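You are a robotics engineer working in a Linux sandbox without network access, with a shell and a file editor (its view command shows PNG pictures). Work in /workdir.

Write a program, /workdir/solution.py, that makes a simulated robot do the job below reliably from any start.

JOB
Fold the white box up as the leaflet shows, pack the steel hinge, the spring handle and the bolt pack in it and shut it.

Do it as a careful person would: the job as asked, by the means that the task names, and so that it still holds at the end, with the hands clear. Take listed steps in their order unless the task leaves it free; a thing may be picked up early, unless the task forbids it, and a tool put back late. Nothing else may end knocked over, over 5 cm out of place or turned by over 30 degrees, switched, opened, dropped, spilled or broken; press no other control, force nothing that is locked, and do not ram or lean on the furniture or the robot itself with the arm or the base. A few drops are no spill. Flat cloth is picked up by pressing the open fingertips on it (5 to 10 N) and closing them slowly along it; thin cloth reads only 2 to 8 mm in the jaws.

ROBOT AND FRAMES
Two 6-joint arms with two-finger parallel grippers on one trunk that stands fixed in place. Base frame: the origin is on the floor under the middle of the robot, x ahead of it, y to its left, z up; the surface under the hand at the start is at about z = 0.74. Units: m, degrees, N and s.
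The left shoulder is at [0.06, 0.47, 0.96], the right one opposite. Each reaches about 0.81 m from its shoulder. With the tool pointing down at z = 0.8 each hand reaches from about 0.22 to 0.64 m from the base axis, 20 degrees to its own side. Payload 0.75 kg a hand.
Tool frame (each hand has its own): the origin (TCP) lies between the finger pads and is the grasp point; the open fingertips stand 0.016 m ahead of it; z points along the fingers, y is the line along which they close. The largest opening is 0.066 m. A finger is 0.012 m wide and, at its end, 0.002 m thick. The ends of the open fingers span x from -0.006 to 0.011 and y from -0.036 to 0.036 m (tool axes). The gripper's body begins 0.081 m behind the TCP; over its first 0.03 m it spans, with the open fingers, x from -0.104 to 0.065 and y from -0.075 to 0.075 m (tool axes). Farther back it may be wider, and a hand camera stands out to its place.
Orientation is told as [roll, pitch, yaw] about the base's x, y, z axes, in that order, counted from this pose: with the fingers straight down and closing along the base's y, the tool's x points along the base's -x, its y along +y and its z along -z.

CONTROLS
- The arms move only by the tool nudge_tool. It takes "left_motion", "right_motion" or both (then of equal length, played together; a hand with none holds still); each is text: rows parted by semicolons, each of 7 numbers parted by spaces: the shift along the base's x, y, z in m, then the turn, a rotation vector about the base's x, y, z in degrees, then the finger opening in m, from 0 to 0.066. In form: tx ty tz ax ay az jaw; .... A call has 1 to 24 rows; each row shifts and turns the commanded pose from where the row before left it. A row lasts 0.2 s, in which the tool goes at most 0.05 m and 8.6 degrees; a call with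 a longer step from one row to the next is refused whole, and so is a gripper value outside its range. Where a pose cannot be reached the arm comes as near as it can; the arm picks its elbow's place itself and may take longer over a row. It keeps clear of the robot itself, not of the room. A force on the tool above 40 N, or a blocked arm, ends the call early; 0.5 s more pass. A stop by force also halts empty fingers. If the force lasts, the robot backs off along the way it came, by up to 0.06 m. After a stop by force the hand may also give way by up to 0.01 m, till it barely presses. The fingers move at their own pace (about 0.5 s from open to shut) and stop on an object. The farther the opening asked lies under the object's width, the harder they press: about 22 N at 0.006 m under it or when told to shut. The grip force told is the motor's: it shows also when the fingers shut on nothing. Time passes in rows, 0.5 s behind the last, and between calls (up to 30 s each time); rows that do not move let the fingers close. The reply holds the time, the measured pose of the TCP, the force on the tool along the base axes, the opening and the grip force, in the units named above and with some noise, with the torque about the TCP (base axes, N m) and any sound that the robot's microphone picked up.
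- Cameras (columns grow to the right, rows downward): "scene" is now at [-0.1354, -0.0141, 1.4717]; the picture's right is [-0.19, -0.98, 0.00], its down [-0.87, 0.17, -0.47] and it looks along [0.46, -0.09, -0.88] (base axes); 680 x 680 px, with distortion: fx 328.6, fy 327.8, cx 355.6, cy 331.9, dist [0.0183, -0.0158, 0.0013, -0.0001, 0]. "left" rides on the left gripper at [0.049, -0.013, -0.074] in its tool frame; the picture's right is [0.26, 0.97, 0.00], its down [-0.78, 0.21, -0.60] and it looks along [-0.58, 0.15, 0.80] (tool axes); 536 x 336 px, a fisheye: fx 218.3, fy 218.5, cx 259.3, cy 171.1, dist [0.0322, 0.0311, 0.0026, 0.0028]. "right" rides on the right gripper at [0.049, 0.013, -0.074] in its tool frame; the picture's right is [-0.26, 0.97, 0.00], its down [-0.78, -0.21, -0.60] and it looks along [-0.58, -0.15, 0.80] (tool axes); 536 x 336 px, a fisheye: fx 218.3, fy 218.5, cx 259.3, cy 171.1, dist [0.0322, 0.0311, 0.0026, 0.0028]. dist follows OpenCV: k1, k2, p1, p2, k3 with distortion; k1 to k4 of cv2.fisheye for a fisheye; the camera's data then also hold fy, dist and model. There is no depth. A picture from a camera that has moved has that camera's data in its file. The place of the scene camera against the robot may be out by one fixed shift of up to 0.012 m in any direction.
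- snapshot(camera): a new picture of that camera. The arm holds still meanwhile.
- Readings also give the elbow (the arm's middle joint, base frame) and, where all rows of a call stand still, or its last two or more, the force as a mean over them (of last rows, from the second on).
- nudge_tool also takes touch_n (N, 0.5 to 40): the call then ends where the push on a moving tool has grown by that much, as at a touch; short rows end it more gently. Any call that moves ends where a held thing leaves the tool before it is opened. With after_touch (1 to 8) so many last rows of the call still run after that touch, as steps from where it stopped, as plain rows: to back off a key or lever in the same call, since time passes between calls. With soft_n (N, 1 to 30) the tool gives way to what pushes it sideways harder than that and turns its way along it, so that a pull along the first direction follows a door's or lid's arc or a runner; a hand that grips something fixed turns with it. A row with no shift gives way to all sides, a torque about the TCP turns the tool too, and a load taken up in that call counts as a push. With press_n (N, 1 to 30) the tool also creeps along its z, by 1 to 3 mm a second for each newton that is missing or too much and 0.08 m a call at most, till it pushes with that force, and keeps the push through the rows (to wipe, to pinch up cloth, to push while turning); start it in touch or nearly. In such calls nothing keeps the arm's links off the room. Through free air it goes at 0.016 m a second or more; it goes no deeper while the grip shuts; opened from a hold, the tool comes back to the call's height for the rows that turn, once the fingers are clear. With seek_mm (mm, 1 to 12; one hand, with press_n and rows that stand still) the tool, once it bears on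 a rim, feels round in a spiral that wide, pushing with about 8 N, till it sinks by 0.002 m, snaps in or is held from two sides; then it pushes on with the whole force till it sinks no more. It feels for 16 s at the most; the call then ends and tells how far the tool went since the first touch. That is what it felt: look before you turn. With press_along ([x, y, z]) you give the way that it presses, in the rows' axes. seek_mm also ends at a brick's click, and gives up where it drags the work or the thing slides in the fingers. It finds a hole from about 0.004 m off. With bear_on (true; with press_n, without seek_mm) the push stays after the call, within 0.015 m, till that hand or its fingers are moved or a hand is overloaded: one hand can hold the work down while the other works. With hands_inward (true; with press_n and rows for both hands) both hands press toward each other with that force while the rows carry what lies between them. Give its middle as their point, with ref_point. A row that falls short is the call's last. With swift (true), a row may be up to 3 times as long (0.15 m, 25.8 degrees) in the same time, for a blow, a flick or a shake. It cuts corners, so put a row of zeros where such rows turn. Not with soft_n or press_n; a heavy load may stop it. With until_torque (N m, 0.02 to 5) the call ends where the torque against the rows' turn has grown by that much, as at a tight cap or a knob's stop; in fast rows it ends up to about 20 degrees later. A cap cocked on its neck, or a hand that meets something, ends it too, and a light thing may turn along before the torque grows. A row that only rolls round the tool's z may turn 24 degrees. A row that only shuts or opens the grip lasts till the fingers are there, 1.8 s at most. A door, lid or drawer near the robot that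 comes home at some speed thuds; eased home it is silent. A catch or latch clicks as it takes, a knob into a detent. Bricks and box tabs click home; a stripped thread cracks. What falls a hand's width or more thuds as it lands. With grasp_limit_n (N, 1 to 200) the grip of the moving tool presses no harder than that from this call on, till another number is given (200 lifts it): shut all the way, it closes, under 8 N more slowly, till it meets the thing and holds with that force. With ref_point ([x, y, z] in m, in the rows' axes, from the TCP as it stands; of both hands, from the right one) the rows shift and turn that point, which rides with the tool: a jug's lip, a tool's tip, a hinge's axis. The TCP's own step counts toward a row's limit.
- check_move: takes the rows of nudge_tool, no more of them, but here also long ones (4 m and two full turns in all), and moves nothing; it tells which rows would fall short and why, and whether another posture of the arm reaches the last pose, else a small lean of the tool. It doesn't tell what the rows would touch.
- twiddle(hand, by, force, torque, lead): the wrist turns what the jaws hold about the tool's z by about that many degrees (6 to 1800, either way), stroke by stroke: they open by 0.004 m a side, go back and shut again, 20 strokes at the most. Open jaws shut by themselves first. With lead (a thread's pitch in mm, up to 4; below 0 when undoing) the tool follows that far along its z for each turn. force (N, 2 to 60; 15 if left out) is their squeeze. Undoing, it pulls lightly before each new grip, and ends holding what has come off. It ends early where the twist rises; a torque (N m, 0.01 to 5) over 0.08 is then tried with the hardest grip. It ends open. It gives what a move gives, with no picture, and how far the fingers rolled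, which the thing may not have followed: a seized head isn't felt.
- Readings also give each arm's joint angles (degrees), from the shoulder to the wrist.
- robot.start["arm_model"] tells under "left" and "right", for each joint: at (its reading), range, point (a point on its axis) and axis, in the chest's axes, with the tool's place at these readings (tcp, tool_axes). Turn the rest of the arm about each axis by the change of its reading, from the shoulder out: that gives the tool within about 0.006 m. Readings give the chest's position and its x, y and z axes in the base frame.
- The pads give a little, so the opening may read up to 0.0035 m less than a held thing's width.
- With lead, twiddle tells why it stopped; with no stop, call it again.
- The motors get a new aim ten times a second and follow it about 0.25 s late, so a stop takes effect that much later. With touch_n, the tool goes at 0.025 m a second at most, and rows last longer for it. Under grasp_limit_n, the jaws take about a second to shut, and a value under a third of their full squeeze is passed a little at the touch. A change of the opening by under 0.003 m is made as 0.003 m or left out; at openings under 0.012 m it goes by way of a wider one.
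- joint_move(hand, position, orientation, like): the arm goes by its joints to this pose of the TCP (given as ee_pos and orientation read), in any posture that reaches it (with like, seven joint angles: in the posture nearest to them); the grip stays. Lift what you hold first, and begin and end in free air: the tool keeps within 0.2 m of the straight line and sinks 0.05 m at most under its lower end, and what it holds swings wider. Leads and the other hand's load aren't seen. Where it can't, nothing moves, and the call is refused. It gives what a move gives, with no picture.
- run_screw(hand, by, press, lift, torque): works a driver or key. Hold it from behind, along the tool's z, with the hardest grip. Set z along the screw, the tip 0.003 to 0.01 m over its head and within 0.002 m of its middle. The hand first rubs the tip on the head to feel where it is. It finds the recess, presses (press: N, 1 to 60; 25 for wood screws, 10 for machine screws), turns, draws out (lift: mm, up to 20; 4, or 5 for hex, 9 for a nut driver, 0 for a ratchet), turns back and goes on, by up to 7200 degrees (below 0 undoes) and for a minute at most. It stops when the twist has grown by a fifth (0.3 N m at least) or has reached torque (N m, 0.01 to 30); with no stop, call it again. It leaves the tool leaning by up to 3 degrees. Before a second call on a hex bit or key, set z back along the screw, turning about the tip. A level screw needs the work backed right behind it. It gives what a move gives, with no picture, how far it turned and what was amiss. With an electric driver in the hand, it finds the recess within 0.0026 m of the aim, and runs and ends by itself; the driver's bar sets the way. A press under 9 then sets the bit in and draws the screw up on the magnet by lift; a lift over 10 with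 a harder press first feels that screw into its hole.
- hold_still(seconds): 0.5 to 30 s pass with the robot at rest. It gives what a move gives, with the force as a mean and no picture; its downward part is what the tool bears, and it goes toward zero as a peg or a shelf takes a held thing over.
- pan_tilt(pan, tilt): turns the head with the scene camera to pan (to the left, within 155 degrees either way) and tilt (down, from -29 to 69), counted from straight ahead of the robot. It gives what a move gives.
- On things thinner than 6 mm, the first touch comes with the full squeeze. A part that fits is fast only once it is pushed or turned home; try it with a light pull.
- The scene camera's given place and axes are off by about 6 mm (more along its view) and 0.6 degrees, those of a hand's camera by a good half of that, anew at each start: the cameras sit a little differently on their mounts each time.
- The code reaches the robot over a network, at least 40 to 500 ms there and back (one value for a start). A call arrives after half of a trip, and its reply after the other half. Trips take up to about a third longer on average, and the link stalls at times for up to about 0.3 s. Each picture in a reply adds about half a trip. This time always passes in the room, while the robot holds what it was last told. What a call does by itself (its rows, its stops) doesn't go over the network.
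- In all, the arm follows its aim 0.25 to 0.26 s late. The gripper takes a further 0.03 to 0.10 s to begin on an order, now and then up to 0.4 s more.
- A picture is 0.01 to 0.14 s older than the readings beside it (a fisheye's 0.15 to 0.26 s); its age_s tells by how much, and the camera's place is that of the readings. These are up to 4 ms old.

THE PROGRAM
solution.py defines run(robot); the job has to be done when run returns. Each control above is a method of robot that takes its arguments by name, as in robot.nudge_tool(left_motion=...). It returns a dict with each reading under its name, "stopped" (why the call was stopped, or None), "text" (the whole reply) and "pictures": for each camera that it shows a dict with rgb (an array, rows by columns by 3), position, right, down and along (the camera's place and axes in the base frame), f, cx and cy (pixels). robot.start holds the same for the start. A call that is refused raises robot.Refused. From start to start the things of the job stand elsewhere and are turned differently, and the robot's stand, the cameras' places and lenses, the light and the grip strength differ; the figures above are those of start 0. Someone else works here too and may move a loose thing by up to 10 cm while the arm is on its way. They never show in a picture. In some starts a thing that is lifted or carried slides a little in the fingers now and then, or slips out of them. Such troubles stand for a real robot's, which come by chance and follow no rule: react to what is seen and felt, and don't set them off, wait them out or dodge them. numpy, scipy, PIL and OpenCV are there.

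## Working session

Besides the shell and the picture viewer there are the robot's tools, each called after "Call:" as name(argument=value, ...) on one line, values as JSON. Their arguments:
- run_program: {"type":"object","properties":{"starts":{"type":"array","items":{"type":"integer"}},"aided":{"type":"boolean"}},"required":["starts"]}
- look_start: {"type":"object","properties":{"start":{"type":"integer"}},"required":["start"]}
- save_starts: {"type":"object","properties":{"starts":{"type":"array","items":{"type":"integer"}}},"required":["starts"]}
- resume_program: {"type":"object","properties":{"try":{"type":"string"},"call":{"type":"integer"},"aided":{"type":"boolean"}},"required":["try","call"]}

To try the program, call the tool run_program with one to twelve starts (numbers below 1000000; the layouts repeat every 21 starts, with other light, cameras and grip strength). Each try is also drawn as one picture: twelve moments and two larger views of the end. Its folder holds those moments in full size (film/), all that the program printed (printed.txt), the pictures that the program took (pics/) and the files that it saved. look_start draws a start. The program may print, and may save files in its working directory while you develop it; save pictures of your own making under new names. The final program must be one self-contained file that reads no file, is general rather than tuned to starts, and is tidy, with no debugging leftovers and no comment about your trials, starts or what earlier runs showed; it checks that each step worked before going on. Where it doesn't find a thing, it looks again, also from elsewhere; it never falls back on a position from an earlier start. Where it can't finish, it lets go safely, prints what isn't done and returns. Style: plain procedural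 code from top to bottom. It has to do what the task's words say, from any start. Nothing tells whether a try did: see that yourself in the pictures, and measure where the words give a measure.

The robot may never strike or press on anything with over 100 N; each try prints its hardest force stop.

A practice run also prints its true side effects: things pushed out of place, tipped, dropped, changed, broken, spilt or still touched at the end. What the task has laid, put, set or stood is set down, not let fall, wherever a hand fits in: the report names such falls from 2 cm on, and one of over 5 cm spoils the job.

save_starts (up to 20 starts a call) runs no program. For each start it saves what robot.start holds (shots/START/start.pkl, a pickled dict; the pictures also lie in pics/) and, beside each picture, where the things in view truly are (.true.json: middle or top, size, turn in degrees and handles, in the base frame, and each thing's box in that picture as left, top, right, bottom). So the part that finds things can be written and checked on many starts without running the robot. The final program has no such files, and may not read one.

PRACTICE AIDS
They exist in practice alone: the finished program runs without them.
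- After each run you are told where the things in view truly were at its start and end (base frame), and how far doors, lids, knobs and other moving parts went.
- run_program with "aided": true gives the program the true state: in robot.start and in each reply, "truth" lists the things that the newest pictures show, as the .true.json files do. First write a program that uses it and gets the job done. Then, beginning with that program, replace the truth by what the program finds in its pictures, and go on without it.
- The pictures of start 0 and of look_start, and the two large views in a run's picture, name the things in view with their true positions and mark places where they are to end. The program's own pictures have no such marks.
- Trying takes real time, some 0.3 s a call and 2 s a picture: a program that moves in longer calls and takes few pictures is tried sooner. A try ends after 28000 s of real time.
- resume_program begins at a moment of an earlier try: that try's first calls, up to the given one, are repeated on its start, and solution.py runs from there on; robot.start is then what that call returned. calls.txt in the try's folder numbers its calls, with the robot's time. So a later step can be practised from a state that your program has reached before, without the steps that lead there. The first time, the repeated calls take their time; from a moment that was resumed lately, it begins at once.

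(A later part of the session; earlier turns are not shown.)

```bash
cd /workdir/dev; cat dbg2.py mk2.py tr.sh lg.py t18.py t23.py t27.py tb.py; ls ../runs/075_start98 ../runs/075_start98/pics | head -80
```

```text
import pickle, base64, traceback, time
T = {}; LOG = []; STATES = {}; D = {'calls': 0}
SHORT = {'right side': 'RS', 'left side': 'LS', 'right front ear': 'RF', 'left front ear': 'LF', 'right back ear': 'RB', 'left back ear': 'LB', 'front wall': 'FW', 'wall top': 'WT', 'inner wall': 'IW', 'back wall': 'BW', 'lid': 'LID', 'left lid wing': 'LW', 'right lid wing': 'RW', 'lid flap': 'FL'}
MINE = dict(zip(['near side', 'far side', 'near front ear', 'far front ear', 'near back ear', 'far back ear', 'front wall', 'wall top', 'inner wall', 'back wall', 'lid', 'far wing', 'near wing', 'flap'], SHORT.values()))
def fmt(v, f='%.0f'): return ','.join(f % x for x in np.ravel(v))
def light(): return {k: v for k, v in S.items() if k not in ('robot', 'reply', 'surveys')}
def slim(r): return {k: v for k, v in r.items() if k not in ('pictures', 'text', 'truth', 'arm_model')}
class Proxy:
    def __init__(s, r): s.r = r; s.start = r.start; s.Refused = r.Refused
    def __getattr__(s, k):
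        def f(**kw):
            rep = getattr(s.r, k)(**kw); D['calls'] += 1
            for t in rep.get('truth', []): T[t['name'].replace('white box ', '')] = t
            D['fresh'] = [t['name'].replace('white box ', '') for t in rep.get('truth', [])]
            if k == 'snapshot': LOG.append({'snap': kw['camera'], 'n': D['calls'], 'step': D.get('step'), 'pic': rep['pictures'][kw['camera']], 'rep': slim(S['reply']), 'T': dict(T), 'S': pickle.dumps(light())})
            else:
                odd = [l[:160] for l in rep['text'].split('\n') if l and not l.startswith(('clock', 'left_', 'right_', 'chest', 'head', 'stops so far')) and 'joints allow' not in l]
                if odd: print('   !!', D['calls'], odd)
            return rep
        return f
def true_box():
    t = T['white box']; return np.array([*t['centre'][:2], 0.74]), wrap(t['yaw'] - 90.0)
def tstate():
    if 'white box' not in T: return ''
    c, a = true_box()
    return 's%.0f n%.0f a%.0f%s ' % (*(1000 * np.array(table_place(c))), a, ' TILT%s' % T['white box']['tilt'] if T['white box']['tilt'] else '') + ' '.join('%s%.0f' % (v, T[k]['now']) for k, v in SHORT.items() if k in T and abs(T[k]['now']) > 1.5)
def hook(name, after):
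    f = globals()[name]
    def g(*a, **k):
        r = f(*a, **k); after(r, *a, **k); return r
    globals()[name] = g
TRUE = {n: k for n, v in MINE.items() for k, w in SHORT.items() if v == w}
def on_look(r, *scans, **k):
    e = ''; notes = []
    if 'white box' in T:
        off = offset_from(true_box())
        if D['step'] in ('first_survey', 'clear_the_way', 'tow', 'second_survey'): S['base'] = off
        e = fmt(off - S['base'])
        if CHEAT and np.abs(off - S['base']).max() > 6:
            c, a = true_box(); S['box'] = c + on_table(*S['base'][:2] / 1000) - on_table(0, 0), a + S['base'][2]; e += ' BADBOX'
    for n in [n for sc in scans for n in sc]:
        t = T.get(TRUE[n], {}).get('now'); bad = t is not None and abs(max(t, 0) - S['folds'][n]) > 13 and TRUE[n] in D['fresh'] and not (n == 'flap' and D['step'] in ('tuck_flap', 'press_lid'))
        if len(scans[0].get(n, 'xx')) == 1: continue
        notes.append('%s~%.0f%s' % (MINE[n], S['folds'][n], '(BAD)' if bad else ''))
        if bad and CHEAT: S['folds'][n] = t
    line = '%3d look %s %s %s | %s' % (D['calls'], r['camera'][0], e, ' '.join(notes), tstate())
    if line[4:] != D.get('lastlook'): print(line)
    D['lastlook'] = line[4:]
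def on_move(r, left=None, right=None, **k):
    s = '%3d   %s' % (D['calls'], tstate())
    for h, p in zip(HANDS, (left, right)):
        if p:
            tcp, R = actual(h); a = S['box'][1]
            s += ' | %s %s e %s F %s j%.0f L%.0f' % (h[0], fmt(in_box_axes(tcp + TIP * R[:, 2])), fmt(rz(-a) @ (tcp - S['aim'][h][0]) * 1000), fmt(rz(-a) @ S['reply'][h + '_contact_force']), opening(h), np.degrees(np.arcsin((rz(-a) @ R[:, 2])[0])))
    D.setdefault('trace', []).append(s)
def on_cal(r):
    S['base'] = offset_from(true_box()) if 'white box' in T else 0
    print('    cal views', [len(seen) for _, seen in S['surveys']], 'base', fmt(S['base'], '%.1f'), 'edge %.3f' % S.get('edge', 0))
def on_carry(r, name, hand, turn, lean, goal, *a):
    style = (turn, lean)
    t = T.get(name); print('%3d carry %s %s %s to %s' % (D['calls'], name, hand, style, fmt(1000 * np.array(table_place(goal[0])))), 'was off ' + fmt((np.array(t['centre'][:2]) - goal[0][:2]) * 1000) if t else '')
hook('look', on_look); hook('move', on_move); hook('calibrate', on_cal); hook('carry_part', on_carry)
_print = print
def print(*a):
    t = ' '.join(map(str, a))
    if any(k in t for k in ('BAD', 'of reach', 'Trouble', 'did not', 'FAILED', 'end ', 'Error', 'stopped', 'thud', 'While')): _print(t[:230].replace('(the readings are from after the stop); the commanded pose is now the measured one', ''))
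    D.setdefault('trace', []).append('## ' + ' '.join(map(str, a)))
def run(robot):
    robot = Proxy(robot); names = [f.__name__ for _, f in STEPS]; todo = STAGES or names
    try:
        if RESUME:
            S.update(pickle.loads(base64.b64decode(RESUME[1][min(RESUME[1], key=lambda c: abs(c - robot.start['clock']))]))); D['calls'] = S.pop('calls'); S.update(robot=robot, reply=robot.start, surveys=[]); S.setdefault('missed', [])
            todo = STAGES or names[names.index(RESUME[0]):]
        else: begin(robot)
        for name in todo:
            STATES[name] = pickle.dumps(dict(light(), calls=D['calls'])); D['step'] = name; print('==', name, D['calls'])
            if not carry_out(name, globals()[name]): print('FAILED', name); break
        STATES['end'] = pickle.dumps(dict(light(), calls=D['calls']))
    except Exception: print(traceback.format_exc()[-900:])
    print('end', D['calls'], tstate(), ' '.join(S['heard']))
    pickle.dump(LOG, open('log.pkl', 'wb')); pickle.dump(STATES, open('states.pkl', 'wb')); open('trace.txt', 'w').write('\n'.join(D.get('trace', [])))
    if not RESUME: pickle.dump([(b, [({k: v for k, v in view.items() if not (isinstance(v, np.ndarray) and v.ndim == 2)}, m) for view, m in seen]) for b, seen in S['surveys']], open('surveys.pkl', 'wb'))

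def on_front(r): print('%3d front %s | %s' % (D['calls'], [S['folds'][k] for k in ('front wall', 'wall top', 'inner wall')], tstate()) + ('' if abs(r[0] - T['front wall']['now']) < 15 and abs(r[1] - T['wall top']['now']) < 20 else ' BAD'))
hook('measure_front', on_front)
#!/usr/bin/env python3
"""mk2.py [-r RUN[@call],RUN.. STAGE] [-t stage,stage] [-f final] [-x extra.py]"""
import sys,pickle,base64,glob,py_compile,argparse
a=argparse.ArgumentParser();a.add_argument('-r',nargs=2);a.add_argument('-t');a.add_argument('-f',action='store_true');a.add_argument('-x');a.add_argument('-c',action='store_true');a=a.parse_args()
src=''.join(open('/workdir/dev/'+f).read() for f in ['a_kin.py','b_see.py','c_job.py','d_fold.py','z_run.py']+([a.x] if a.x else [])+([] if a.f else ['dbg2.py']))
if not a.f:
    res=None
    if a.r:
        res=(a.r[1],{})
        for run in a.r[0].split(','):
            run,_,call=run.partition('@'); d=sorted(glob.glob('/workdir/runs/%s*'%run))[0]
            if call: st=pickle.dumps(dict(pickle.loads([e for e in pickle.load(open(d+'/log.pkl','rb')) if e['n']==int(call)][0]['S']),calls=int(call)))
            else:
                sts=pickle.load(open(d+'/states.pkl','rb')); st=sts[a.r[1]] if a.r[1] in sts else sts['end']
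            n=pickle.loads(st)['calls']; clock=[float(l.split()[1]) for l in open(d+'/calls.txt') if l.split()[0]==str(n)][0]
            res[1][clock]=base64.b64encode(st).decode(); print('try',d.split('/')[-1],'call',n,clock)
    src+='\nCHEAT = %r'%a.c
    src+='\nRESUME = %r\nSTAGES = %r\n'%(res,a.t.split(',') if a.t else None)
open('/workdir/solution.py','w').write(src); py_compile.compile('/workdir/solution.py',doraise=True)
#!/bin/bash
# tr.sh RUN [from-pattern] [lines] : compact trace
for d in /workdir/runs/$1*; do echo "=== $(basename $d)"; awk -v pat="${2:-.}" '$0~pat{p=1} p' $d/trace.txt | head -${3:-60} | sed -E 's/ RB[0-9]+ LB[0-9]+//; s/ +/ /g; s/ \| r [^|]*$/&/' | cut -c1-${4:-150}; done
exec(open('/workdir/dev/tb.py').read())
def load(run):
    return pickle.load(open(sorted(glob.glob('/workdir/runs/%s*'%run))[0]+'/log.pkl','rb'))
def enter(e):
    S.clear(); S.update(pickle.loads(e['S'])); S.setdefault('missed',[]); S['reply']=e['rep']; v=interpret(e['pic'],e['snap'])
    tf={n:0.0 for n in PANELS}; tf.update({TN[k]:t['now'] for k,t in e['T'].items() if k in TN})
    b=tbox(e['T']); base=S.get('base',np.zeros(3))
    return v,(b[0]+on_table(*base[:2]/1000)-on_table(0,0),b[1]+base[2]),tf
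def crop(view,at,z=4,size=(150,110)):
    c=project(view,at)-np.array(size)/2
    return cv2.warpAffine(view['rgb'][:,:,::-1].copy(),np.array([[z,0,-z*c[0]],[0,z,-z*c[1]]]),(size[0]*z,size[1]*z),flags=cv2.INTER_CUBIC)
exec(open('lg.py').read())
L=load(sys.argv[1]); ims=[]
for e in L:
    if e['n']<int(sys.argv[2]): continue
    v,b,tf=enter(e); print(e['n'],e['snap'],end='; ')
    ims.append(crop(v,b[0]+0.04*UP,4,(110,80)) if e['snap']=='scene' else cv2.resize(v['rgb'][:,37:499,::-1],(440,320)))
sheet(ims[:12],3)
exec(open('lg.py').read())
ims=[]
for run in sys.argv[1:]:
  for e in load(run):
    if e['step'] not in ('tuck_flap','press_lid','tuck_wings') or e['snap']!='scene': continue
    v,b,tf=enter(e)
    if tf['lid']<50 or np.linalg.norm(actual('left')[0]-STANDBY['left'][0])>0.05: continue
    S['box']=fit_box(v,S['box'],[n for n in ALL_PANELS if n not in hanging_on(['back wall'])])[0]
    S['folds'].update({'near wing':90,'far wing':90})
    S['folds'].update(scan_folds(v,{'back wall': (88, 84), 'lid': np.arange(30, 97, 3), 'flap': (94, 66, 54, 40)}))
    f=S['folds']; print(run,e['n'],'true BW%.0f LID%.0f FL%.0f'%(tf['back wall'],tf['lid'],tf['flap']),'got',f['back wall'],f['lid'],f['flap'],'|',' '.join('%d:%.0f'%(a,edge_evidence(v,{**f,'flap':a})) for a in (92,72,63,54,45,36,27,18,9)),'| NW',' '.join('%d:%.0f'%(a,edge_evidence(v,{**f,'near wing':a})) for a in (92,40,25)),'| FW',' '.join('%d:%.0f'%(a,edge_evidence(v,{**f,'far wing':a})) for a in (92,40,25)))
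    ims.append(crop(v,b[0]+0.04*UP,4,(100,90)))
sheet(ims[:12],4)
import glob,re,sys
for d in sorted(sum([glob.glob('/workdir/runs/%s*'%p) for p in sys.argv[2:]],[])):
    try: L=open(d+'/trace.txt').read().split('\n')
    except: continue
    last=0
    for i,l in enumerate(L):
        m=re.match(r'## +\d+ carry (.*?) (left|right) (\(.*\)) to (\S+) (.*)',l)
        if m:
            seg=[x for x in L[last:i]]; last=i
            if sys.argv[1] not in m.group(1): continue
            k=max(j for j,x in enumerate(seg) if ' j66 ' in x and j<len(seg)-3)
            out=[]
            for x in seg[k+1:]:
                if '!!' in x: out.append('LOST')
                q=re.search(r'\| [lr] (\S+),(\S+),(\S+) e .* j(\d+)',x)
                if q: out.append('%s/%s'%(q.group(3),q.group(4)))
            print(d.split('/')[-1][:12].ljust(12),m.group(2)[0],m.group(3),' '.join(out[:-2]),m.group(5)[8:])
import pickle,glob,json,time,sys
exec(open('/workdir/dev/a_kin.py').read()+open('/workdir/dev/b_see.py').read()+open('/workdir/dev/c_job.py').read()+open('/workdir/dev/d_fold.py').read())
np.set_printoptions(precision=2,suppress=True,linewidth=200)
TN={'right side':'near side','left side':'far side','right front ear':'near front ear','left front ear':'far front ear','right back ear':'near back ear','left back ear':'far back ear','front wall':'front wall','wall top':'wall top','inner wall':'inner wall','back wall':'back wall','lid':'lid','left lid wing':'far wing','right lid wing':'near wing','lid flap':'flap'}
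def given(p):
    u,_,v=np.linalg.svd([p['right'],p['down'],p['along']]); return u@v,np.array(p['position'],float)
def boot(st):
    S.clear(); S.update(reply=st,errors={'left':np.zeros(16),'right':np.zeros(16),'scene':np.zeros(6)},wood={},parts={},edge=0.191,end=0.62,folds={n:0.0 for n in PANELS},mount={'scene':given(st['pictures']['scene'])})
    for h in HANDS:
        p,R=reading(h); a,e=given(st['pictures'][h]); S['mount'][h]=(a@R,R.T@(e-p))
def shot(s):
    st=pickle.load(open(f'/workdir/shots/{s}/start.pkl','rb')); boot(st)
    return st,{t['name']:t for t in json.load(open(glob.glob(f'/workdir/shots/{s}/pics/*scene.true.json')[0]))['things']}
def tbox(T): t=T['white box']; return np.array([*t['centre'][:2],TABLE]),wrap(t['yaw']-90)
def overlay(view,box,folds,z=3,size=(180,150),at=None):
    fr=panel_frames(level_frame(box) if np.ndim(box[1])==0 else box,folds); pa,fl,px,no,ba=visible_edges(view,fr,range(15))
    c=project(view,at if at is not None else box[0]+[0,-0.04,0.03])-np.array(size)/2
    im=cv2.warpAffine(view['rgb'][:,:,::-1].copy(),np.array([[z,0,-z*c[0]],[0,z,-z*c[1]]]),(size[0]*z,size[1]*z),flags=cv2.INTER_CUBIC)
    for p,b in zip(px,ba): cv2.circle(im,tuple(np.round((p-c)*z).astype(int).tolist()),1,(255,0,0) if b else (0,0,255),-1)
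    return im
def sheet(ims,cols):
    while len(ims)%cols: ims.append(ims[0]*0)
    cv2.imwrite('/workdir/dev/m.png',np.vstack([np.hstack(ims[i:i+cols]) for i in range(0,len(ims),cols)]))
../runs/075_start98:
calls.txt
film
film.png
log.pkl
pics
printed.txt
solution.py
states.pkl
trace.txt

../runs/075_start98/pics:
423_scene.json
423_scene.png
424_scene.json
424_scene.png
427_right.json
427_right.png
442_scene.json
442_scene.png
445_left.json
445_left.png
459_scene.json
459_scene.png
462_left.json
462_left.png
477_scene.json
477_scene.png
480_right.json
480_right.png
495_scene.json
495_scene.png
496_scene.json
496_scene.png
499_scene.json
499_scene.png
519_scene.json
519_scene.png
520_scene.json
520_scene.png
522_scene.json
522_scene.png
536_scene.json
536_scene.png
541_scene.json
541_scene.png
543_scene.json
543_scene.png
557_scene.json
557_scene.png
562_scene.json
562_scene.png
564_scene.json
564_scene.png
579_scene.json
579_scene.png
```

```bash
cd /workdir/dev; ./tr.sh 075_start98 '== pack' 260 200
```

```text
=== 075_start98
## == pack 371
## 372 look s 1,-0,-1 BW~20 LID~12 | s289 n271 a74 RS89 RF90 LF90 FW90 WT83 IW96 LID11 LW61 RW59 FL54
373 s289 n271 a74 RS89 LS89 RF90 LF90 LB89 FW90 WT83 IW96 BW22 LID11 LW61 RW59 FL54 | r -208,-255,114 e -2,0,-7 F -5,7,-1 j66 L2
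376 s289 n271 a74 RS89 LS89 RF90 LF90 LB89 FW90 WT83 IW96 BW22 LID11 LW61 RW59 FL54 | r -204,-258,9 e -1,-0,-5 F -6,6,2 j48 L2
377 s289 n271 a74 RS89 LS89 RF90 LF90 LB89 FW90 WT83 IW96 BW22 LID11 LW61 RW59 FL54 | r -202,-259,-2 e 0,-1,-16 F -5,6,8 j48 L2
378 s289 n271 a74 RS89 LS89 RF90 LF90 LB89 FW90 WT83 IW96 BW22 LID11 LW61 RW59 FL54 | r -204,-261,-2 e -1,-3,-16 F -6,6,6 j22 L2
379 s289 n271 a74 RS89 LS89 RF90 LF90 LB89 FW90 WT83 IW96 BW22 LID11 LW61 RW59 FL54 | r -204,-257,10 e -2,0,-24 F 2,-4,-5 j22 L2
381 s289 n271 a74 RS89 LS89 RF90 LF90 LB89 FW90 WT83 IW96 BW22 LID11 LW61 RW59 FL54 | r -206,-256,61 e -3,1,-8 F 2,-3,-4 j22 L2
382 s289 n271 a74 RS89 LS89 RF90 LF90 LB89 FW90 WT83 IW96 BW22 LID11 LW61 RW59 FL54 | r -206,-256,65 e -3,1,-9 F -0,-0,-5 j22 L1
383 s289 n271 a74 RS89 LS89 RF90 LF90 FW90 WT83 IW96 BW22 LID11 LW61 RW59 FL54 | r -36,7,68 e -2,2,-7 F -8,4,-1 j22 L-1
384 s289 n271 a74 RS89 LS89 RF90 LF90 FW90 WT83 IW96 BW22 LID11 LW61 RW59 FL54 | r -37,7,11 e -3,2,-7 F 2,-1,1 j22 L-0
385 s289 n271 a74 RS89 LS89 RF90 LF90 FW90 WT83 IW96 BW22 LID11 LW61 RW59 FL54 | r -37,7,1 e -3,2,-16 F 3,-1,6 j22 L-0
386 s290 n270 a74 RS89 LS89 RF90 LF90 FW90 WT83 IW96 BW22 LID10 LW61 RW59 FL54 | r -37,7,1 e -3,2,-16 F -2,1,4 j32 L-0
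387 s289 n271 a74 RS89 LS89 RF90 LF90 FW90 WT83 IW96 BW22 LID10 LW61 RW59 FL54 | r -37,3,121 e -3,2,-16 F 0,1,-3 j32 L-1
389 s289 n271 a74 RS89 LS89 RF90 LF90 FW90 WT83 IW96 BW22 LID10 LW61 RW59 FL54 | r -413,-25,244 e 0,1,4 F 3,-3,3 j66 L9
## 389 carry spring handle right (0, (4, 4)) to 258,286 was off 2,-2
## 390 look s 1,-0,-1 BW~20 LID~12 | s289 n271 a74 RS89 LS89 RF90 LF90 FW90 WT83 IW96 BW22 LID10 LW61 RW59 FL54
391 s289 n271 a74 RS89 LS89 RF90 LF90 FW90 WT83 IW96 BW22 LID10 LW61 RW59 FL54 | l 247,-125,121 e -0,2,-0 F 1,11,-0 j66 L-2
394 s289 n271 a74 RS89 LS89 RF90 LF90 FW90 WT83 IW96 BW22 LID10 LW61 RW59 FL54 | l 246,-139,17 e -1,-0,2 F 2,10,2 j42 L-1
395 s289 n271 a74 RS89 LS89 RF90 LF90 FW90 WT83 IW96 BW22 LID10 LW61 RW59 FL54 | l 246,-140,5 e -1,-2,-10 F 1,10,5 j42 L-1
396 s289 n271 a74 RS89 LS89 RF90 LF90 FW90 WT83 IW96 BW22 LID10 LW61 RW59 FL54 | l 247,-142,5 e 0,-3,-10 F 1,9,5 j17 L-1
397 s289 n271 a74 RS89 LS89 RF90 LF90 FW90 WT83 IW96 BW22 LID10 LW61 RW59 FL54 | l 247,-138,18 e 1,0,-17 F -2,-15,-6 j17 L-1
399 s289 n271 a74 RS89 LS89 RF90 LF90 FW90 WT83 IW96 BW22 LID10 LW61 RW59 FL54 | l 247,-136,63 e 1,2,-7 F 1,-1,-6 j18 L-1
## !! 400 ['stopped in row 1 (left hand): the held thing left the tool; the commanded pose is now the measured one']
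401 s289 n271 a74 RS89 LS89 RF90 LF90 FW90 WT83 IW96 BW22 LID10 LW61 RW59 FL54 | l 246,-141,90 e -0,-3,9 F 1,-0,-4 j0 L-1
401 s289 n271 a74 RS89 LS89 RF90 LF90 FW90 WT83 IW96 BW22 LID10 LW61 RW59 FL54 | l 246,-141,90 e -0,-3,9 F 1,-0,-4 j0 L-1
402 s289 n271 a74 RS89 LS89 RF90 LF90 FW90 WT83 IW96 BW22 LID10 LW61 RW59 FL54 | l 12,-38,93 e -3,-3,13 F 6,11,-1 j0 L-10
403 s289 n271 a74 RS89 LS89 RF90 LF90 FW90 WT83 IW96 BW22 LID10 LW61 RW59 FL54 | l 12,-38,93 e -3,-3,13 F 1,3,2 j26 L-10
404 s289 n271 a74 RS89 LS89 RF90 LF90 FW90 WT83 IW96 BW22 LID10 LW61 RW59 FL54 | l 19,-40,213 e -2,-5,13 F 3,6,-1 j26 L-10
406 s289 n271 a74 RS89 LS89 RF90 LF90 FW90 WT83 IW96 BW22 LID10 LW61 RW59 FL54 | l 256,174,229 e -1,-2,9 F -1,-4,2 j66 L-3
## 406 carry steel hinge left (180, (8, 8)) to 323,291 was off 153,189
## 407 look s 1,-0,-1 BW~24 LID~8 | s289 n271 a74 RS89 LS89 RF90 LF90 FW90 WT83 IW96 BW22 LID10 LW61 RW59 FL54
408 s289 n271 a74 RS89 LS89 RF90 LF90 FW90 WT83 IW96 BW22 LID10 LW61 RW59 FL54 | l 246,-119,122 e 3,2,0 F 1,10,-1 j66 L-1
411 s289 n271 a74 RS89 LS89 RF90 LF90 FW90 WT83 IW96 BW22 LID10 LW61 RW59 FL54 | l 243,-134,16 e 0,-2,0 F 0,10,1 j42 L-1
412 s289 n271 a74 RS89 LS89 RF90 LF90 FW90 WT83 IW96 BW22 LID10 LW61 RW59 FL54 | l 243,-138,5 e 0,-5,-10 F 2,13,6 j42 L-1
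413 s289 n271 a74 RS89 LS89 RF90 LF90 FW90 WT83 IW96 BW22 LID10 LW61 RW59 FL54 | l 240,-139,5 e -2,-5,-10 F 1,6,6 j17 L-1
414 s289 n271 a74 RS89 LS89 RF90 LF90 FW90 WT83 IW96 BW22 LID10 LW61 RW59 FL54 | l 243,-133,15 e 0,-0,-20 F -1,-7,-6 j17 L-1
416 s289 n271 a74 RS89 LS89 RF90 LF90 FW90 WT83 IW96 BW22 LID10 LW61 RW59 FL54 | l 242,-130,62 e -0,2,-8 F -0,-0,-6 j17 L-1
417 s289 n271 a74 RS89 LS89 RF90 LF90 FW90 WT83 IW96 BW22 LID10 LW61 RW59 FL54 | l 242,-131,73 e -0,2,-8 F -0,-0,-6 j17 L-1
418 s289 n271 a74 RS89 LS89 RF90 LF90 FW90 WT83 IW96 BW22 LID10 LW61 RW59 FL54 | l 15,-34,79 e -1,1,-2 F 5,11,-2 j17 L-8
419 s289 n271 a74 RS89 LS89 RF90 LF90 FW90 WT83 IW96 BW22 LID10 LW61 RW59 FL54 | l 14,-35,16 e -1,-0,-2 F -1,-1,-0 j17 L-8
420 s289 n271 a74 RS89 LS89 RF90 LF90 FW90 WT83 IW96 BW22 LID10 LW61 RW59 FL54 | l 14,-35,8 e -1,0,-10 F 3,4,4 j17 L-8
421 s289 n271 a74 RS89 LS89 RF90 LF90 FW90 WT83 IW96 BW22 LID10 LW61 RW59 FL54 | l 14,-35,8 e -1,-0,-10 F 0,2,3 j27 L-8
422 s289 n271 a74 RS89 LS89 RF90 LF90 FW90 WT83 IW96 BW22 LID10 LW61 RW59 FL54 | l 20,-34,125 e -1,1,-13 F -1,-0,-4 j27 L-8
424 s289 n271 a74 RS89 LS89 RF90 LF90 FW90 WT83 IW96 BW22 LID10 LW61 RW59 FL54 | l 257,173,226 e 0,-3,6 F -1,-5,1 j66 L-3
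## 424 carry steel hinge left (180, (8, 8)) to 323,291 was off -0,5
426 s289 n271 a74 RS89 LS89 RF90 LF90 FW90 WT83 IW96 BW22 LID10 LW61 RW59 FL54 | r -132,-234,117 e -1,1,-4 F -8,6,-0 j66 L6
429 s289 n271 a74 RS89 LS89 RF90 LF90 FW90 WT83 IW96 BW22 LID10 LW61 RW59 FL54 | r -120,-247,10 e 1,2,-5 F -8,7,2 j66 L5
430 s289 n271 a74 RS89 LS89 RF90 LF90 FW90 WT83 IW96 BW22 LID10 LW61 RW59 FL54 | r -119,-248,-0 e 1,1,-16 F -10,9,6 j66 L5
431 s289 n271 a74 RS89 LS89 RF90 LF90 FW90 WT83 IW96 BW22 LID10 LW61 RW59 FL54 | r -118,-248,-0 e 3,1,-16 F -7,6,3 j39 L6
432 s289 n271 a74 RS89 LS89 RF90 LF90 FW90 WT83 IW96 BW22 LID10 LW61 RW59 FL54 | r -121,-246,13 e -1,3,-23 F 7,-6,-5 j39 L5
434 s289 n271 a74 RS89 LS89 RF90 LF90 FW90 WT83 IW96 BW22 LID10 LW61 RW59 FL54 | r -122,-245,60 e -2,4,-10 F 2,-1,-4 j39 L5
435 s289 n271 a74 RS89 LS89 RF90 LF90 FW90 WT83 IW96 BW22 LID10 LW61 RW59 FL54 | r -122,-246,68 e -1,3,-10 F 1,-1,-4 j39 L5
436 s289 n271 a74 RS89 LS89 RF90 LF90 FW90 WT83 IW96 BW22 LID10 LW61 RW59 FL54 | r 25,34,70 e -1,7,-8 F -8,2,-0 j39 L11
437 s289 n271 a74 RS89 LS89 RF90 LF90 FW90 WT83 IW96 BW22 LID10 LW61 RW59 FL54 | r 23,32,10 e -4,5,-8 F -5,1,2 j39 L11
438 s289 n271 a74 RS89 LS89 RF90 LF90 FW90 WT83 IW96 BW22 LID10 LW61 RW59 FL54 | r 24,31,3 e -2,4,-16 F -2,0,5 j39 L11
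439 s289 n271 a74 RS89 LS89 RF90 LF90 FW90 WT83 IW96 BW22 LID10 LW61 RW59 FL54 | r 25,30,3 e -2,3,-16 F 2,-1,4 j50 L11
440 s289 n271 a74 RS89 LS89 RF90 LF90 FW90 WT83 IW96 BW22 LID10 LW61 RW59 FL54 | r 16,28,125 e -2,1,-13 F 0,-1,-3 j50 L11
442 s289 n271 a74 RS89 LS89 RF90 LF90 FW90 WT83 IW96 BW22 LID10 LW61 RW59 FL54 | r -414,-27,244 e -2,-0,4 F 2,-2,2 j66 L9
## 442 carry bolt pack right (0, (12, 12)) to 294,236 was off -3,0
## 443 look s 1,-0,-1 BW~20 LID~12 | s289 n271 a74 RS89 LS89 RF90 LF90 FW90 WT83 IW96 BW22 LID10 LW61 RW59 FL54
## == tuck_wings 443
## 444 look s 1,-0,-0 BW~20 LID~12 | s289 n271 a74 RS89 LS89 RF90 LF90 FW90 WT83 IW96 BW22 LID10 LW61 RW59 FL54
446 s289 n271 a74 RS89 LS89 RF90 LF90 FW90 WT83 IW96 BW22 LID10 LW61 RW59 FL54 | l -71,179,169 e 1,-0,4 F 7,4,-0 j66 L4 | r -298,-24,175 e -1,1,-2 F 0,1,2 j0 L51
448 s289 n271 a74 RS89 LS89 RF90 LF90 FW90 WT83 IW96 BW22 LID10 LW61 RW59 FL54 | r -258,-26,80 e -3,-1,-1 F -2,2,2 j0 L51
449 s289 n271 a74 RS89 LS89 RF90 LF90 FW90 WT83 IW96 BW69 LID18 LW61 RW59 FL54 | r -115,-26,183 e -3,-1,-4 F -4,3,1 j0 L51
450 s289 n271 a74 RS89 LS89 RF90 LF90 FW90 WT83 IW96 BW90 LID25 LW61 RW59 FL54 | r -36,-26,158 e -2,-1,-2 F -5,2,2 j0 L44
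452 s289 n271 a74 RS89 LS89 RF90 LF90 FW90 WT83 IW96 BW68 LID17 LW61 RW59 FL54 | r -122,-24,167 e -0,1,-0 F 4,-4,-3 j0 L45
453 s289 n271 a74 RS89 LS89 RF90 LF90 FW90 WT83 IW96 BW65 LID16 LW61 RW59 FL54 | r -117,-89,149 e -2,-0,-4 F -5,4,0 j66 L48
454 s289 n271 a74 RS89 LS89 RF90 LF90 FW90 WT83 IW96 BW88 LID18 LW61 RW59 FL54 | r -50,-80,142 e -3,-2,-6 F -6,5,1 j66 L48
455 s289 n271 a74 RS89 LS89 RF90 LF90 FW90 WT83 IW96 BW88 LID18 LW61 RW59 FL54 | l -72,90,167 e -1,0,1 F 8,6,-2 j66 L5
456 s289 n271 a74 RS89 LS89 RF90 LF90 FW90 WT83 IW96 BW88 LID18 LW61 RW59 FL54 | l -50,79,159 e -2,-0,1 F -10,-8,0 j66 L4 | r -50,-80,142 e -2,-2,-6 F -5,4,1 j66 L47
457 s289 n271 a74 RS89 LS89 RF90 LF90 FW90 WT83 IW96 BW86 LID20 LW70 RW78 FL54 | l -53,57,160 e -6,7,1 F 9,11,-1 j66 L4 | r -53,-62,143 e -6,-13,-5 F 4,-7,-1 j66 L49
458 s289 n272 a75 RS89 LS89 RF90 LF90 FW90 WT83 IW96 BW80 LID24 LW87 RW115 FL54 | l -63,43,159 e -15,20,1 F 8,13,3 j66 L4 | r -61,-56,144 e -14,-33,-4 F 3,-12,-3 j66 L50
459 s288 n274 a76 RS89 LS89 RF90 LF90 FW90 WT83 IW96 BW86 LID29 LW96 RW116 FL54 | l -43,39,149 e -17,16,-1 F -6,-1,2 j66 L-7 | r -39,-55,137 e -13,-33,-2 F -7,-4,3 j66 L50
460 s288 n276 a77 RS89 LS89 RF90 LF90 FW90 WT83 IW96 BW89 LID34 LW102 RW116 FL54 | l -29,38,141 e -16,15,0 F -6,0,2 j66 L-8 | r -25,-54,130 e -11,-32,0 F -5,-3,4 j66 L51
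461 s288 n276 a77 RS89 LS89 RF90 LF90 FW90 WT83 IW96 BW89 LID42 LW103 RW117 FL54 | l -16,37,130 e -15,15,-1 F -6,1,-1 j66 L-8 | r -14,-54,120 e -10,-33,1 F -6,-4,4 j66 L51
462 s288 n278 a78 RS89 LS89 RF90 LF90 FW90 WT83 IW96 BW90 LID52 LW103 RW117 FL54 | l -1,37,112 e -13,12,-3 F -6,-0,-2 j66 L-8 | r -2,-53,106 e -9,-31,1 F -3,-4,4 j66 L52
463 s289 n275 a77 RS89 LS89 RF90 LF90 FW90 WT83 IW96 BW90 LID62 LW102 RW111 FL54 | l 14,40,94 e -7,6,-3 F -6,-4,-4 j66 L-8 | r 9,-52,90 e -6,-20,2 F -7,0,6 j66 L53
464 s291 n274 a77 RS89 LS89 RF90 LF90 FW90 WT83 IW96 BW86 LID49 LW85 RW86 FL53 | l -17,126,172 e -1,0,3 F -1,-0,-3 j66 L-8 | r -25,-123,152 e -3,1,-7 F 0,-1,-4 j66 L50
466 s291 n274 a77 RS89 LS89 RF90 LF90 FW90 WT83 IW96 BW86 LID49 LW85 RW86 FL53 | l 256,176,227 e -1,-0,7 F -1,-5,1 j66 L-3 | r -416,-23,242 e -3,3,2 F 3,-3,2 j66 L9
## 467 look s 0,1,-1 BW~84 LID~52 | s291 n274 a77 RS89 LS89 RF90 LF90 FW90 WT83 IW96 BW86 LID49 LW85 RW86 FL53
## == tuck_flap 467
## 468 look s 2,0,0 BW~84 LID~51 FL~54 | s291 n274 a77 RS89 LS89 RF90 LF90 FW90 WT83 IW96 BW86 LID49 LW85 RW86 FL53
469 s291 n274 a77 RS89 LS89 RF90 LF90 FW90 WT83 IW96 BW86 LID49 LW85 RW86 FL53 | l 43,10,178 e -1,0,1 F 5,5,-1 j66 L-3 | r -127,-12,67 e -1,-2,-3 F -4,3,2 j0 L29
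471 s291 n274 a77 RS89 LS89 RF90 LF90 FW90 WT83 IW96 BW88 LID52 LW85 RW86 FL53 | l 61,10,151 e -3,0,4 F -5,-4,-1 j66 L-4 | r -93,-10,18 e -5,-0,-4 F -6,4,2 j0 L29
472 s291 n274 a77 RS89 LS89 RF90 LF90 FW90 WT83 IW96 BW90 LID57 LW85 RW87 FL53 | l 69,8,128 e -4,-2,6 F -5,-6,0 j66 L-9 | r -92,-11,17 e -6,-1,-5 F -6,3,3 j0 L29
473 s294 n274 a76 RS89 LS89 RF90 LF90 FW90 WT83 IW96 BW87 LID63 LW85 RW87 FL55 | l 55,5,114 e 3,-5,4 F 7,8,4 j66 L-8 | r -91,-12,16 e -7,-2,-6 F -8,4,1 j0 L29
474 s296 n285 a77 RS89 LS89 RF90 LF90 FW90 WT83 IW96 BW83 LID62 LW85 RW87 FL67 | l 41,-5,120 e 5,-15,20 F 11,8,17 j62 L-11 | r -96,-17,12 e -14,-7,-10 F -14,4,1 j0 L28
475 s297 n287 a76 TILT1 RS89 LS89 RF90 LF90 FW90 WT83 IW96 BW83 LID62 LW85 RW87 FL69 | l 38,-7,122 e 6,-16,21 F 13,10,19 j61 L-12 | r -96,-18,10 e -16,-8,-12 F -16,5,1 j0 L28
476 s297 n287 a76 RS89 LS89 RF90 LF90 FW90 WT83 IW96 BW83 LID62 LW85 RW87 FL65 | l 40,-8,122 e 8,-17,25 F 14,11,19 j62 L-10 | r -95,-19,9 e -18,-9,-12 F -18,5,1 j0 L28
477 s298 n288 a77 RS89 LS89 RF90 LF90 FW90 WT83 IW96 BW83 LID62 LW85 RW87 FL75 | l 39,-8,118 e 4,-17,33 F 7,2,17 j59 L-17 | r -95,-19,10 e -18,-9,-12 F -16,4,2 j0 L28
478 s299 n289 a76 RS89 LS89 RF90 LF90 FW90 WT83 IW96 BW84 LID68 LW85 RW87 FL74 | l 48,-11,101 e 9,-20,31 F 14,8,22 j59 L-23 | r -95,-20,10 e -18,-10,-12 F -16,3,1 j0 L28
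479 s299 n293 a77 RS89 LS89 RF90 LF90 FW90 WT83 IW96 BW86 LID81 LW85 RW88 FL57 | l 61,-14,68 e 21,-23,12 F 13,2,13 j64 L-26 | r -96,-22,10 e -18,-12,-12 F -15,2,2 j0 L28
480 s298 n292 a79 TILT9 RS89 LS89 RF90 LF90 FW90 WT83 IW96 BW86 LID81 LW85 RW88 FL50 | l 50,-11,91 e -3,-20,31 F 9,7,20 j67 L-12 | r -99,-17,12 e -11,-7,-10 F 0,-6,-6 j0 L29
481 s297 n293 a79 TILT12 RS89 LS89 RF90 LF90 FW90 WT83 IW96 BW86 LID81 LW85 RW88 FL50 | l 44,-10,99 e -12,-19,42 F 9,8,24 j67 L-9 | r -122,-9,57 e -2,1,-3 F 4,-4,-4 j0 L29
482 s298 n276 a78 RS89 LS89 RF90 LF90 FW90 WT83 IW96 BW87 LID62 LW85 RW87 FL51 | l 65,9,130 e -4,-1,2 F -1,-1,-5 j66 L-5 | r -151,-8,119 e -1,2,-1 F 5,-3,-2 j0 L29
483 s298 n276 a78 RS89 LS89 RF90 LF90 FW90 WT83 IW96 BW87 LID62 LW85 RW87 FL51 | l 268,163,226 e -0,-0,6 F -2,-5,-0 j66 L-4 | r -415,8,242 e -1,1,2 F 3,-3,2 j66 L8
## 484 look s 2,0,0 BW~88 LID~60 FL~54 | s298 n276 a78 RS89 LS89 RF90 LF90 FW90 WT83 IW96 BW87 LID62 LW85 RW87 FL51
## It did not yet work to tuck_flap.
486 s298 n276 a78 RS89 LS89 RF90 LF90 FW90 WT83 IW96 BW87 LID62 LW85 RW87 FL51 | l 264,164,223 e -1,-1,2 F -1,1,0 j66 L-4
488 s298 n276 a78 RS89 LS89 RF90 LF90 FW90 WT83 IW96 BW87 LID62 LW85 RW87 FL51 | r -421,19,239 e -1,0,-1 F -2,3,-2 j66 L7
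## 489 look s 1,1,-1 BW~88 LID~60 FL~54 | s298 n276 a78 RS89 LS89 RF90 LF90 FW90 WT83 IW96 BW87 LID62 LW85 RW87 FL51
490 s298 n276 a78 RS89 LS89 RF90 LF90 FW90 WT83 IW96 BW87 LID62 LW85 RW87 FL51 | l 42,9,179 e -2,-1,2 F 5,7,-1 j66 L-3 | r -126,-11,67 e -1,-1,-3 F -4,3,2 j0 L29
492 s299 n276 a78 RS89 LS89 RF90 LF90 FW90 WT83 IW96 BW87 LID62 LW85 RW87 FL51 | l 62,7,150 e -1,-3,3 F -6,-8,-1 j66 L-3 | r -92,-9,18 e -4,1,-4 F -4,4,2 j0 L29
493 s301 n275 a78 RS89 LS89 RF90 LF90 FW90 WT83 IW96 BW87 LID62 LW85 RW87 FL51 | l 72,8,126 e -2,-2,4 F -5,-7,-1 j66 L-8 | r -91,-10,16 e -4,0,-6 F -7,4,2 j0 L29
494 s302 n275 a77 RS89 LS89 RF90 LF90 FW90 WT83 IW96 BW84 LID66 LW85 RW87 FL52 | l 55,6,114 e 2,-4,4 F 7,8,4 j66 L-8 | r -90,-11,16 e -6,-1,-6 F -8,4,2 j0 L29
495 s303 n286 a78 TILT1 RS89 LS89 RF90 LF90 FW90 WT83 IW96 BW83 LID64 LW85 RW87 FL64 | l 42,-4,119 e 6,-14,19 F 15,12,16 j62 L-11 | r -95,-16,12 e -14,-6,-10 F -13,5,2 j0 L28
496 s303 n288 a78 TILT2 RS89 LS89 RF90 LF90 FW90 WT83 IW96 BW83 LID64 LW85 RW87 FL66 | l 39,-6,121 e 7,-15,20 F 14,11,16 j61 L-12 | r -96,-18,10 e -16,-8,-12 F -15,5,1 j0 L28
497 s304 n288 a78 TILT2 RS89 LS89 RF90 LF90 FW90 WT83 IW96 BW83 LID64 LW85 RW87 FL63 | l 40,-7,121 e 8,-16,24 F 15,13,18 j62 L-10 | r -95,-19,8 e -18,-9,-13 F -16,5,1 j0 L28
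498 s305 n289 a78 RS89 LS89 RF90 LF90 FW90 WT83 IW96 BW83 LID64 LW85 RW87 FL69 | l 43,-8,115 e 7,-17,30 F 9,4,16 j60 L-16 | r -95,-20,9 e -18,-10,-13 F -15,3,1 j0 L28
499 s305 n291 a77 RS89 LS89 RF90 LF90 FW90 WT83 IW96 BW84 LID68 LW85 RW87 FL70 | l 49,-11,100 e 10,-20,30 F 13,7,19 j60 L-22 | r -95,-21,9 e -18,-11,-13 F -16,4,1 j0 L28
500 s305 n296 a78 RS89 LS89 RF90 LF90 FW90 WT83 IW96 BW86 LID82 LW85 RW88 FL54 | l 61,-13,66 e 21,-22,11 F 13,4,13 j64 L-26 | r -96,-23,9 e -19,-13,-13 F -17,3,2 j0 L28
501 s303 n294 a80 TILT9 RS89 LS89 RF90 LF90 FW90 WT83 IW96 BW87 LID82 LW85 RW88 FL47 | l 49,-9,90 e -3,-19,31 F 9,7,20 j67 L-12 | r -100,-19,12 e -12,-9,-10 F 1,-6,-6 j0 L29
502 s302 n295 a80 TILT11 RS89 LS89 RF90 LF90 FW90 WT83 IW96 BW86 LID82 LW85 RW88 FL46 | l 45,-9,97 e -11,-18,40 F 8,7,24 j67 L-9 | r -121,-9,57 e -1,1,-3 F 5,-4,-4 j0 L29
503 s303 n282 a80 RS89 LS89 RF90 LF90 FW90 WT83 IW96 BW89 LID62 LW85 RW87 FL47 | l 66,9,131 e -3,-1,4 F -2,-2,-3 j66 L-5 | r -151,-8,117 e -1,2,-3 F 5,-4,-2 j0 L29
504 s303 n282 a80 RS89 LS89 RF90 LF90 FW90 WT83 IW96 BW89 LID62 LW85 RW87 FL47 | l 261,167,227 e -2,-1,7 F -2,-4,0 j66 L-4 | r -420,14,242 e -1,2,2 F 2,-3,-0 j66 L8
## 505 look s 0,-0,-1 BW~88 LID~63 FL~40 | s303 n282 a80 RS89 LS89 RF90 LF90 FW90 WT83 IW96 BW89 LID62 LW85 RW87 FL47
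## It did not yet work to tuck_flap.
507 s303 n282 a80 RS89 LS89 RF90 LF90 FW90 WT83 IW96 BW89 LID62 LW85 RW87 FL47 | l 267,165,224 e -2,-1,4 F -0,-1,2 j66 L-4
509 s303 n282 a80 RS89 LS89 RF90 LF90 FW90 WT83 IW96 BW89 LID62 LW85 RW87 FL47 | r -419,35,239 e -0,2,-1 F -1,3,-2 j66 L8
511 s303 n282 a80 RS89 LS89 RF90 LF90 FW90 WT83 IW96 BW89 LID62 LW85 RW87 FL47 | l 47,8,174 e -1,-2,2 F 5,5,-2 j66 L-5 | r -126,-11,67 e -1,-1,-3 F -5,4,2 j0 L29
513 s304 n281 a80 RS89 LS89 RF90 LF90 FW90 WT83 IW96 BW89 LID62 LW85 RW87 FL47 | l 65,8,145 e -2,-2,3 F -6,-6,-0 j66 L-5 | r -91,-10,18 e -3,0,-4 F -6,4,2 j0 L29
514 s304 n281 a80 RS89 LS89 RF90 LF90 FW90 WT83 IW96 BW89 LID62 LW85 RW87 FL47 | l 71,9,126 e -3,-1,4 F -5,-6,-1 j66 L-8 | r -90,-10,17 e -4,-0,-5 F -6,3,3 j0 L29
515 s306 n281 a79 RS89 LS89 RF90 LF90 FW90 WT83 IW96 BW84 LID66 LW85 RW87 FL57 | l 54,5,113 e 2,-5,3 F 7,7,2 j66 L-8 | r -90,-12,16 e -6,-2,-5 F -8,4,1 j0 L29
516 s308 n291 a80 TILT1 RS89 LS89 RF90 LF90 FW90 WT83 IW96 BW83 LID64 LW85 RW87 FL67 | l 43,-5,117 e 8,-14,17 F 13,9,15 j62 L-11 | r -95,-16,12 e -14,-6,-9 F -15,4,1 j0 L28
517 s308 n292 a80 TILT3 RS89 LS89 RF90 LF90 FW90 WT83 IW96 BW83 LID64 LW85 RW87 FL72 | l 38,-5,120 e 6,-15,20 F 12,8,16 j61 L-12 | r -96,-18,11 e -16,-8,-11 F -15,6,1 j0 L28
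518 s308 n292 a79 TILT3 RS89 LS89 RF90 LF90 FW90 WT83 IW96 BW83 LID64 LW85 RW87 FL69 | l 38,-6,121 e 6,-15,24 F 15,12,19 j62 L-10 | r -95,-19,10 e -18,-9,-12 F -15,5,2 j0 L28
519 s308 n293 a79 TILT1 RS89 LS89 RF90 LF90 FW90 WT83 IW96 BW83 LID64 LW85 RW87 FL77 | l 39,-7,116 e 4,-16,31 F 7,3,17 j58 L-16 | r -95,-20,10 e -18,-10,-12 F -14,4,1 j0 L28
## !! 520 ['stopped in row 3 (left hand): the held thing left the tool; the commanded pose is now the measured one']
521 s316 n286 a83 RS89 LS89 RF90 LF90 FW90 WT83 IW96 BW86 LID78 LW85 RW87 FL112 | l 48,-1,79 e 9,-11,9 F 5,1,4 j42 L-21 | r -84,-24,23 e -7,-14,1 F -3,-3,-4 j0 L30
521 s316 n286 a83 RS89 LS89 RF90 LF90 FW90 WT83 IW96 BW86 LID78 LW85 RW87 FL112 | l 48,-1,79 e 9,-11,9 F 5,1,4 j42 L-21 | r -84,-24,23 e -7,-14,1 F -3,-3,-4 j0 L30
522 s317 n286 a84 RS89 LS89 RF90 LF90 FW90 WT83 IW96 BW87 LID81 LW85 RW88 FL129 | l 42,-1,69 e 2,-10,13 F 2,-1,3 j42 L-27 | r -83,-24,24 e -6,-14,2 F -2,-3,-5 j0 L30
523 s320 n283 a85 RS89 LS89 RF90 LF90 FW90 WT83 IW96 BW86 LID79 LW85 RW87 FL93 | l 48,4,74 e -5,-6,15 F 3,4,2 j66 L-11 | r -84,-13,27 e 4,-2,5 F 6,-5,-4 j0 L30
524 s320 n283 a85 RS89 LS89 RF90 LF90 FW90 WT83 IW96 BW87 LID81 LW85 RW88 FL93 | l 50,4,74 e -7,-6,17 F 3,3,2 j66 L-6 | r -116,-12,67 e 4,-2,7 F 5,-5,-3 j0 L30
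525 s320 n283 a85 RS89 LS89 RF90 LF90 FW90 WT83 IW96 BW87 LID81 LW85 RW88 FL93 | l 63,6,140 e -5,-4,12 F -0,0,-5 j66 L-6 | r -145,-13,128 e 5,-3,8 F 5,-5,-2 j0 L30
526 s320 n283 a85 RS89 LS89 RF90 LF90 FW90 WT83 IW96 BW87 LID81 LW85 RW88 FL93 | l 264,162,239 e -5,-4,19 F -2,-4,1 j66 L-5 | r -415,32,254 e 4,-2,14 F 2,-3,2 j66 L8
## 527 look s 1,-0,-0 BW~84 LID~84 FL~94 | s320 n283 a85 RS89 LS89 RF90 LF90 FW90 WT83 IW96 BW87 LID81 LW85 RW88 FL93
## It did not yet work to tuck_flap.
529 s320 n283 a85 RS89 LS89 RF90 LF90 FW90 WT83 IW96 BW87 LID81 LW85 RW88 FL93 | l 269,149,225 e -1,-3,5 F -1,0,2 j66 L-5
531 s320 n283 a85 RS89 LS89 RF90 LF90 FW90 WT83 IW96 BW87 LID81 LW85 RW88 FL93 | r -427,85,244 e -1,0,4 F 1,-3,1 j66 L6
## FAILED tuck_flap
## end 531 s320 n283 a85 RS89 LS89 RF90 LF90 FW90 WT83 IW96 BW87 LID81 LW85 RW88 FL93 click, click
```

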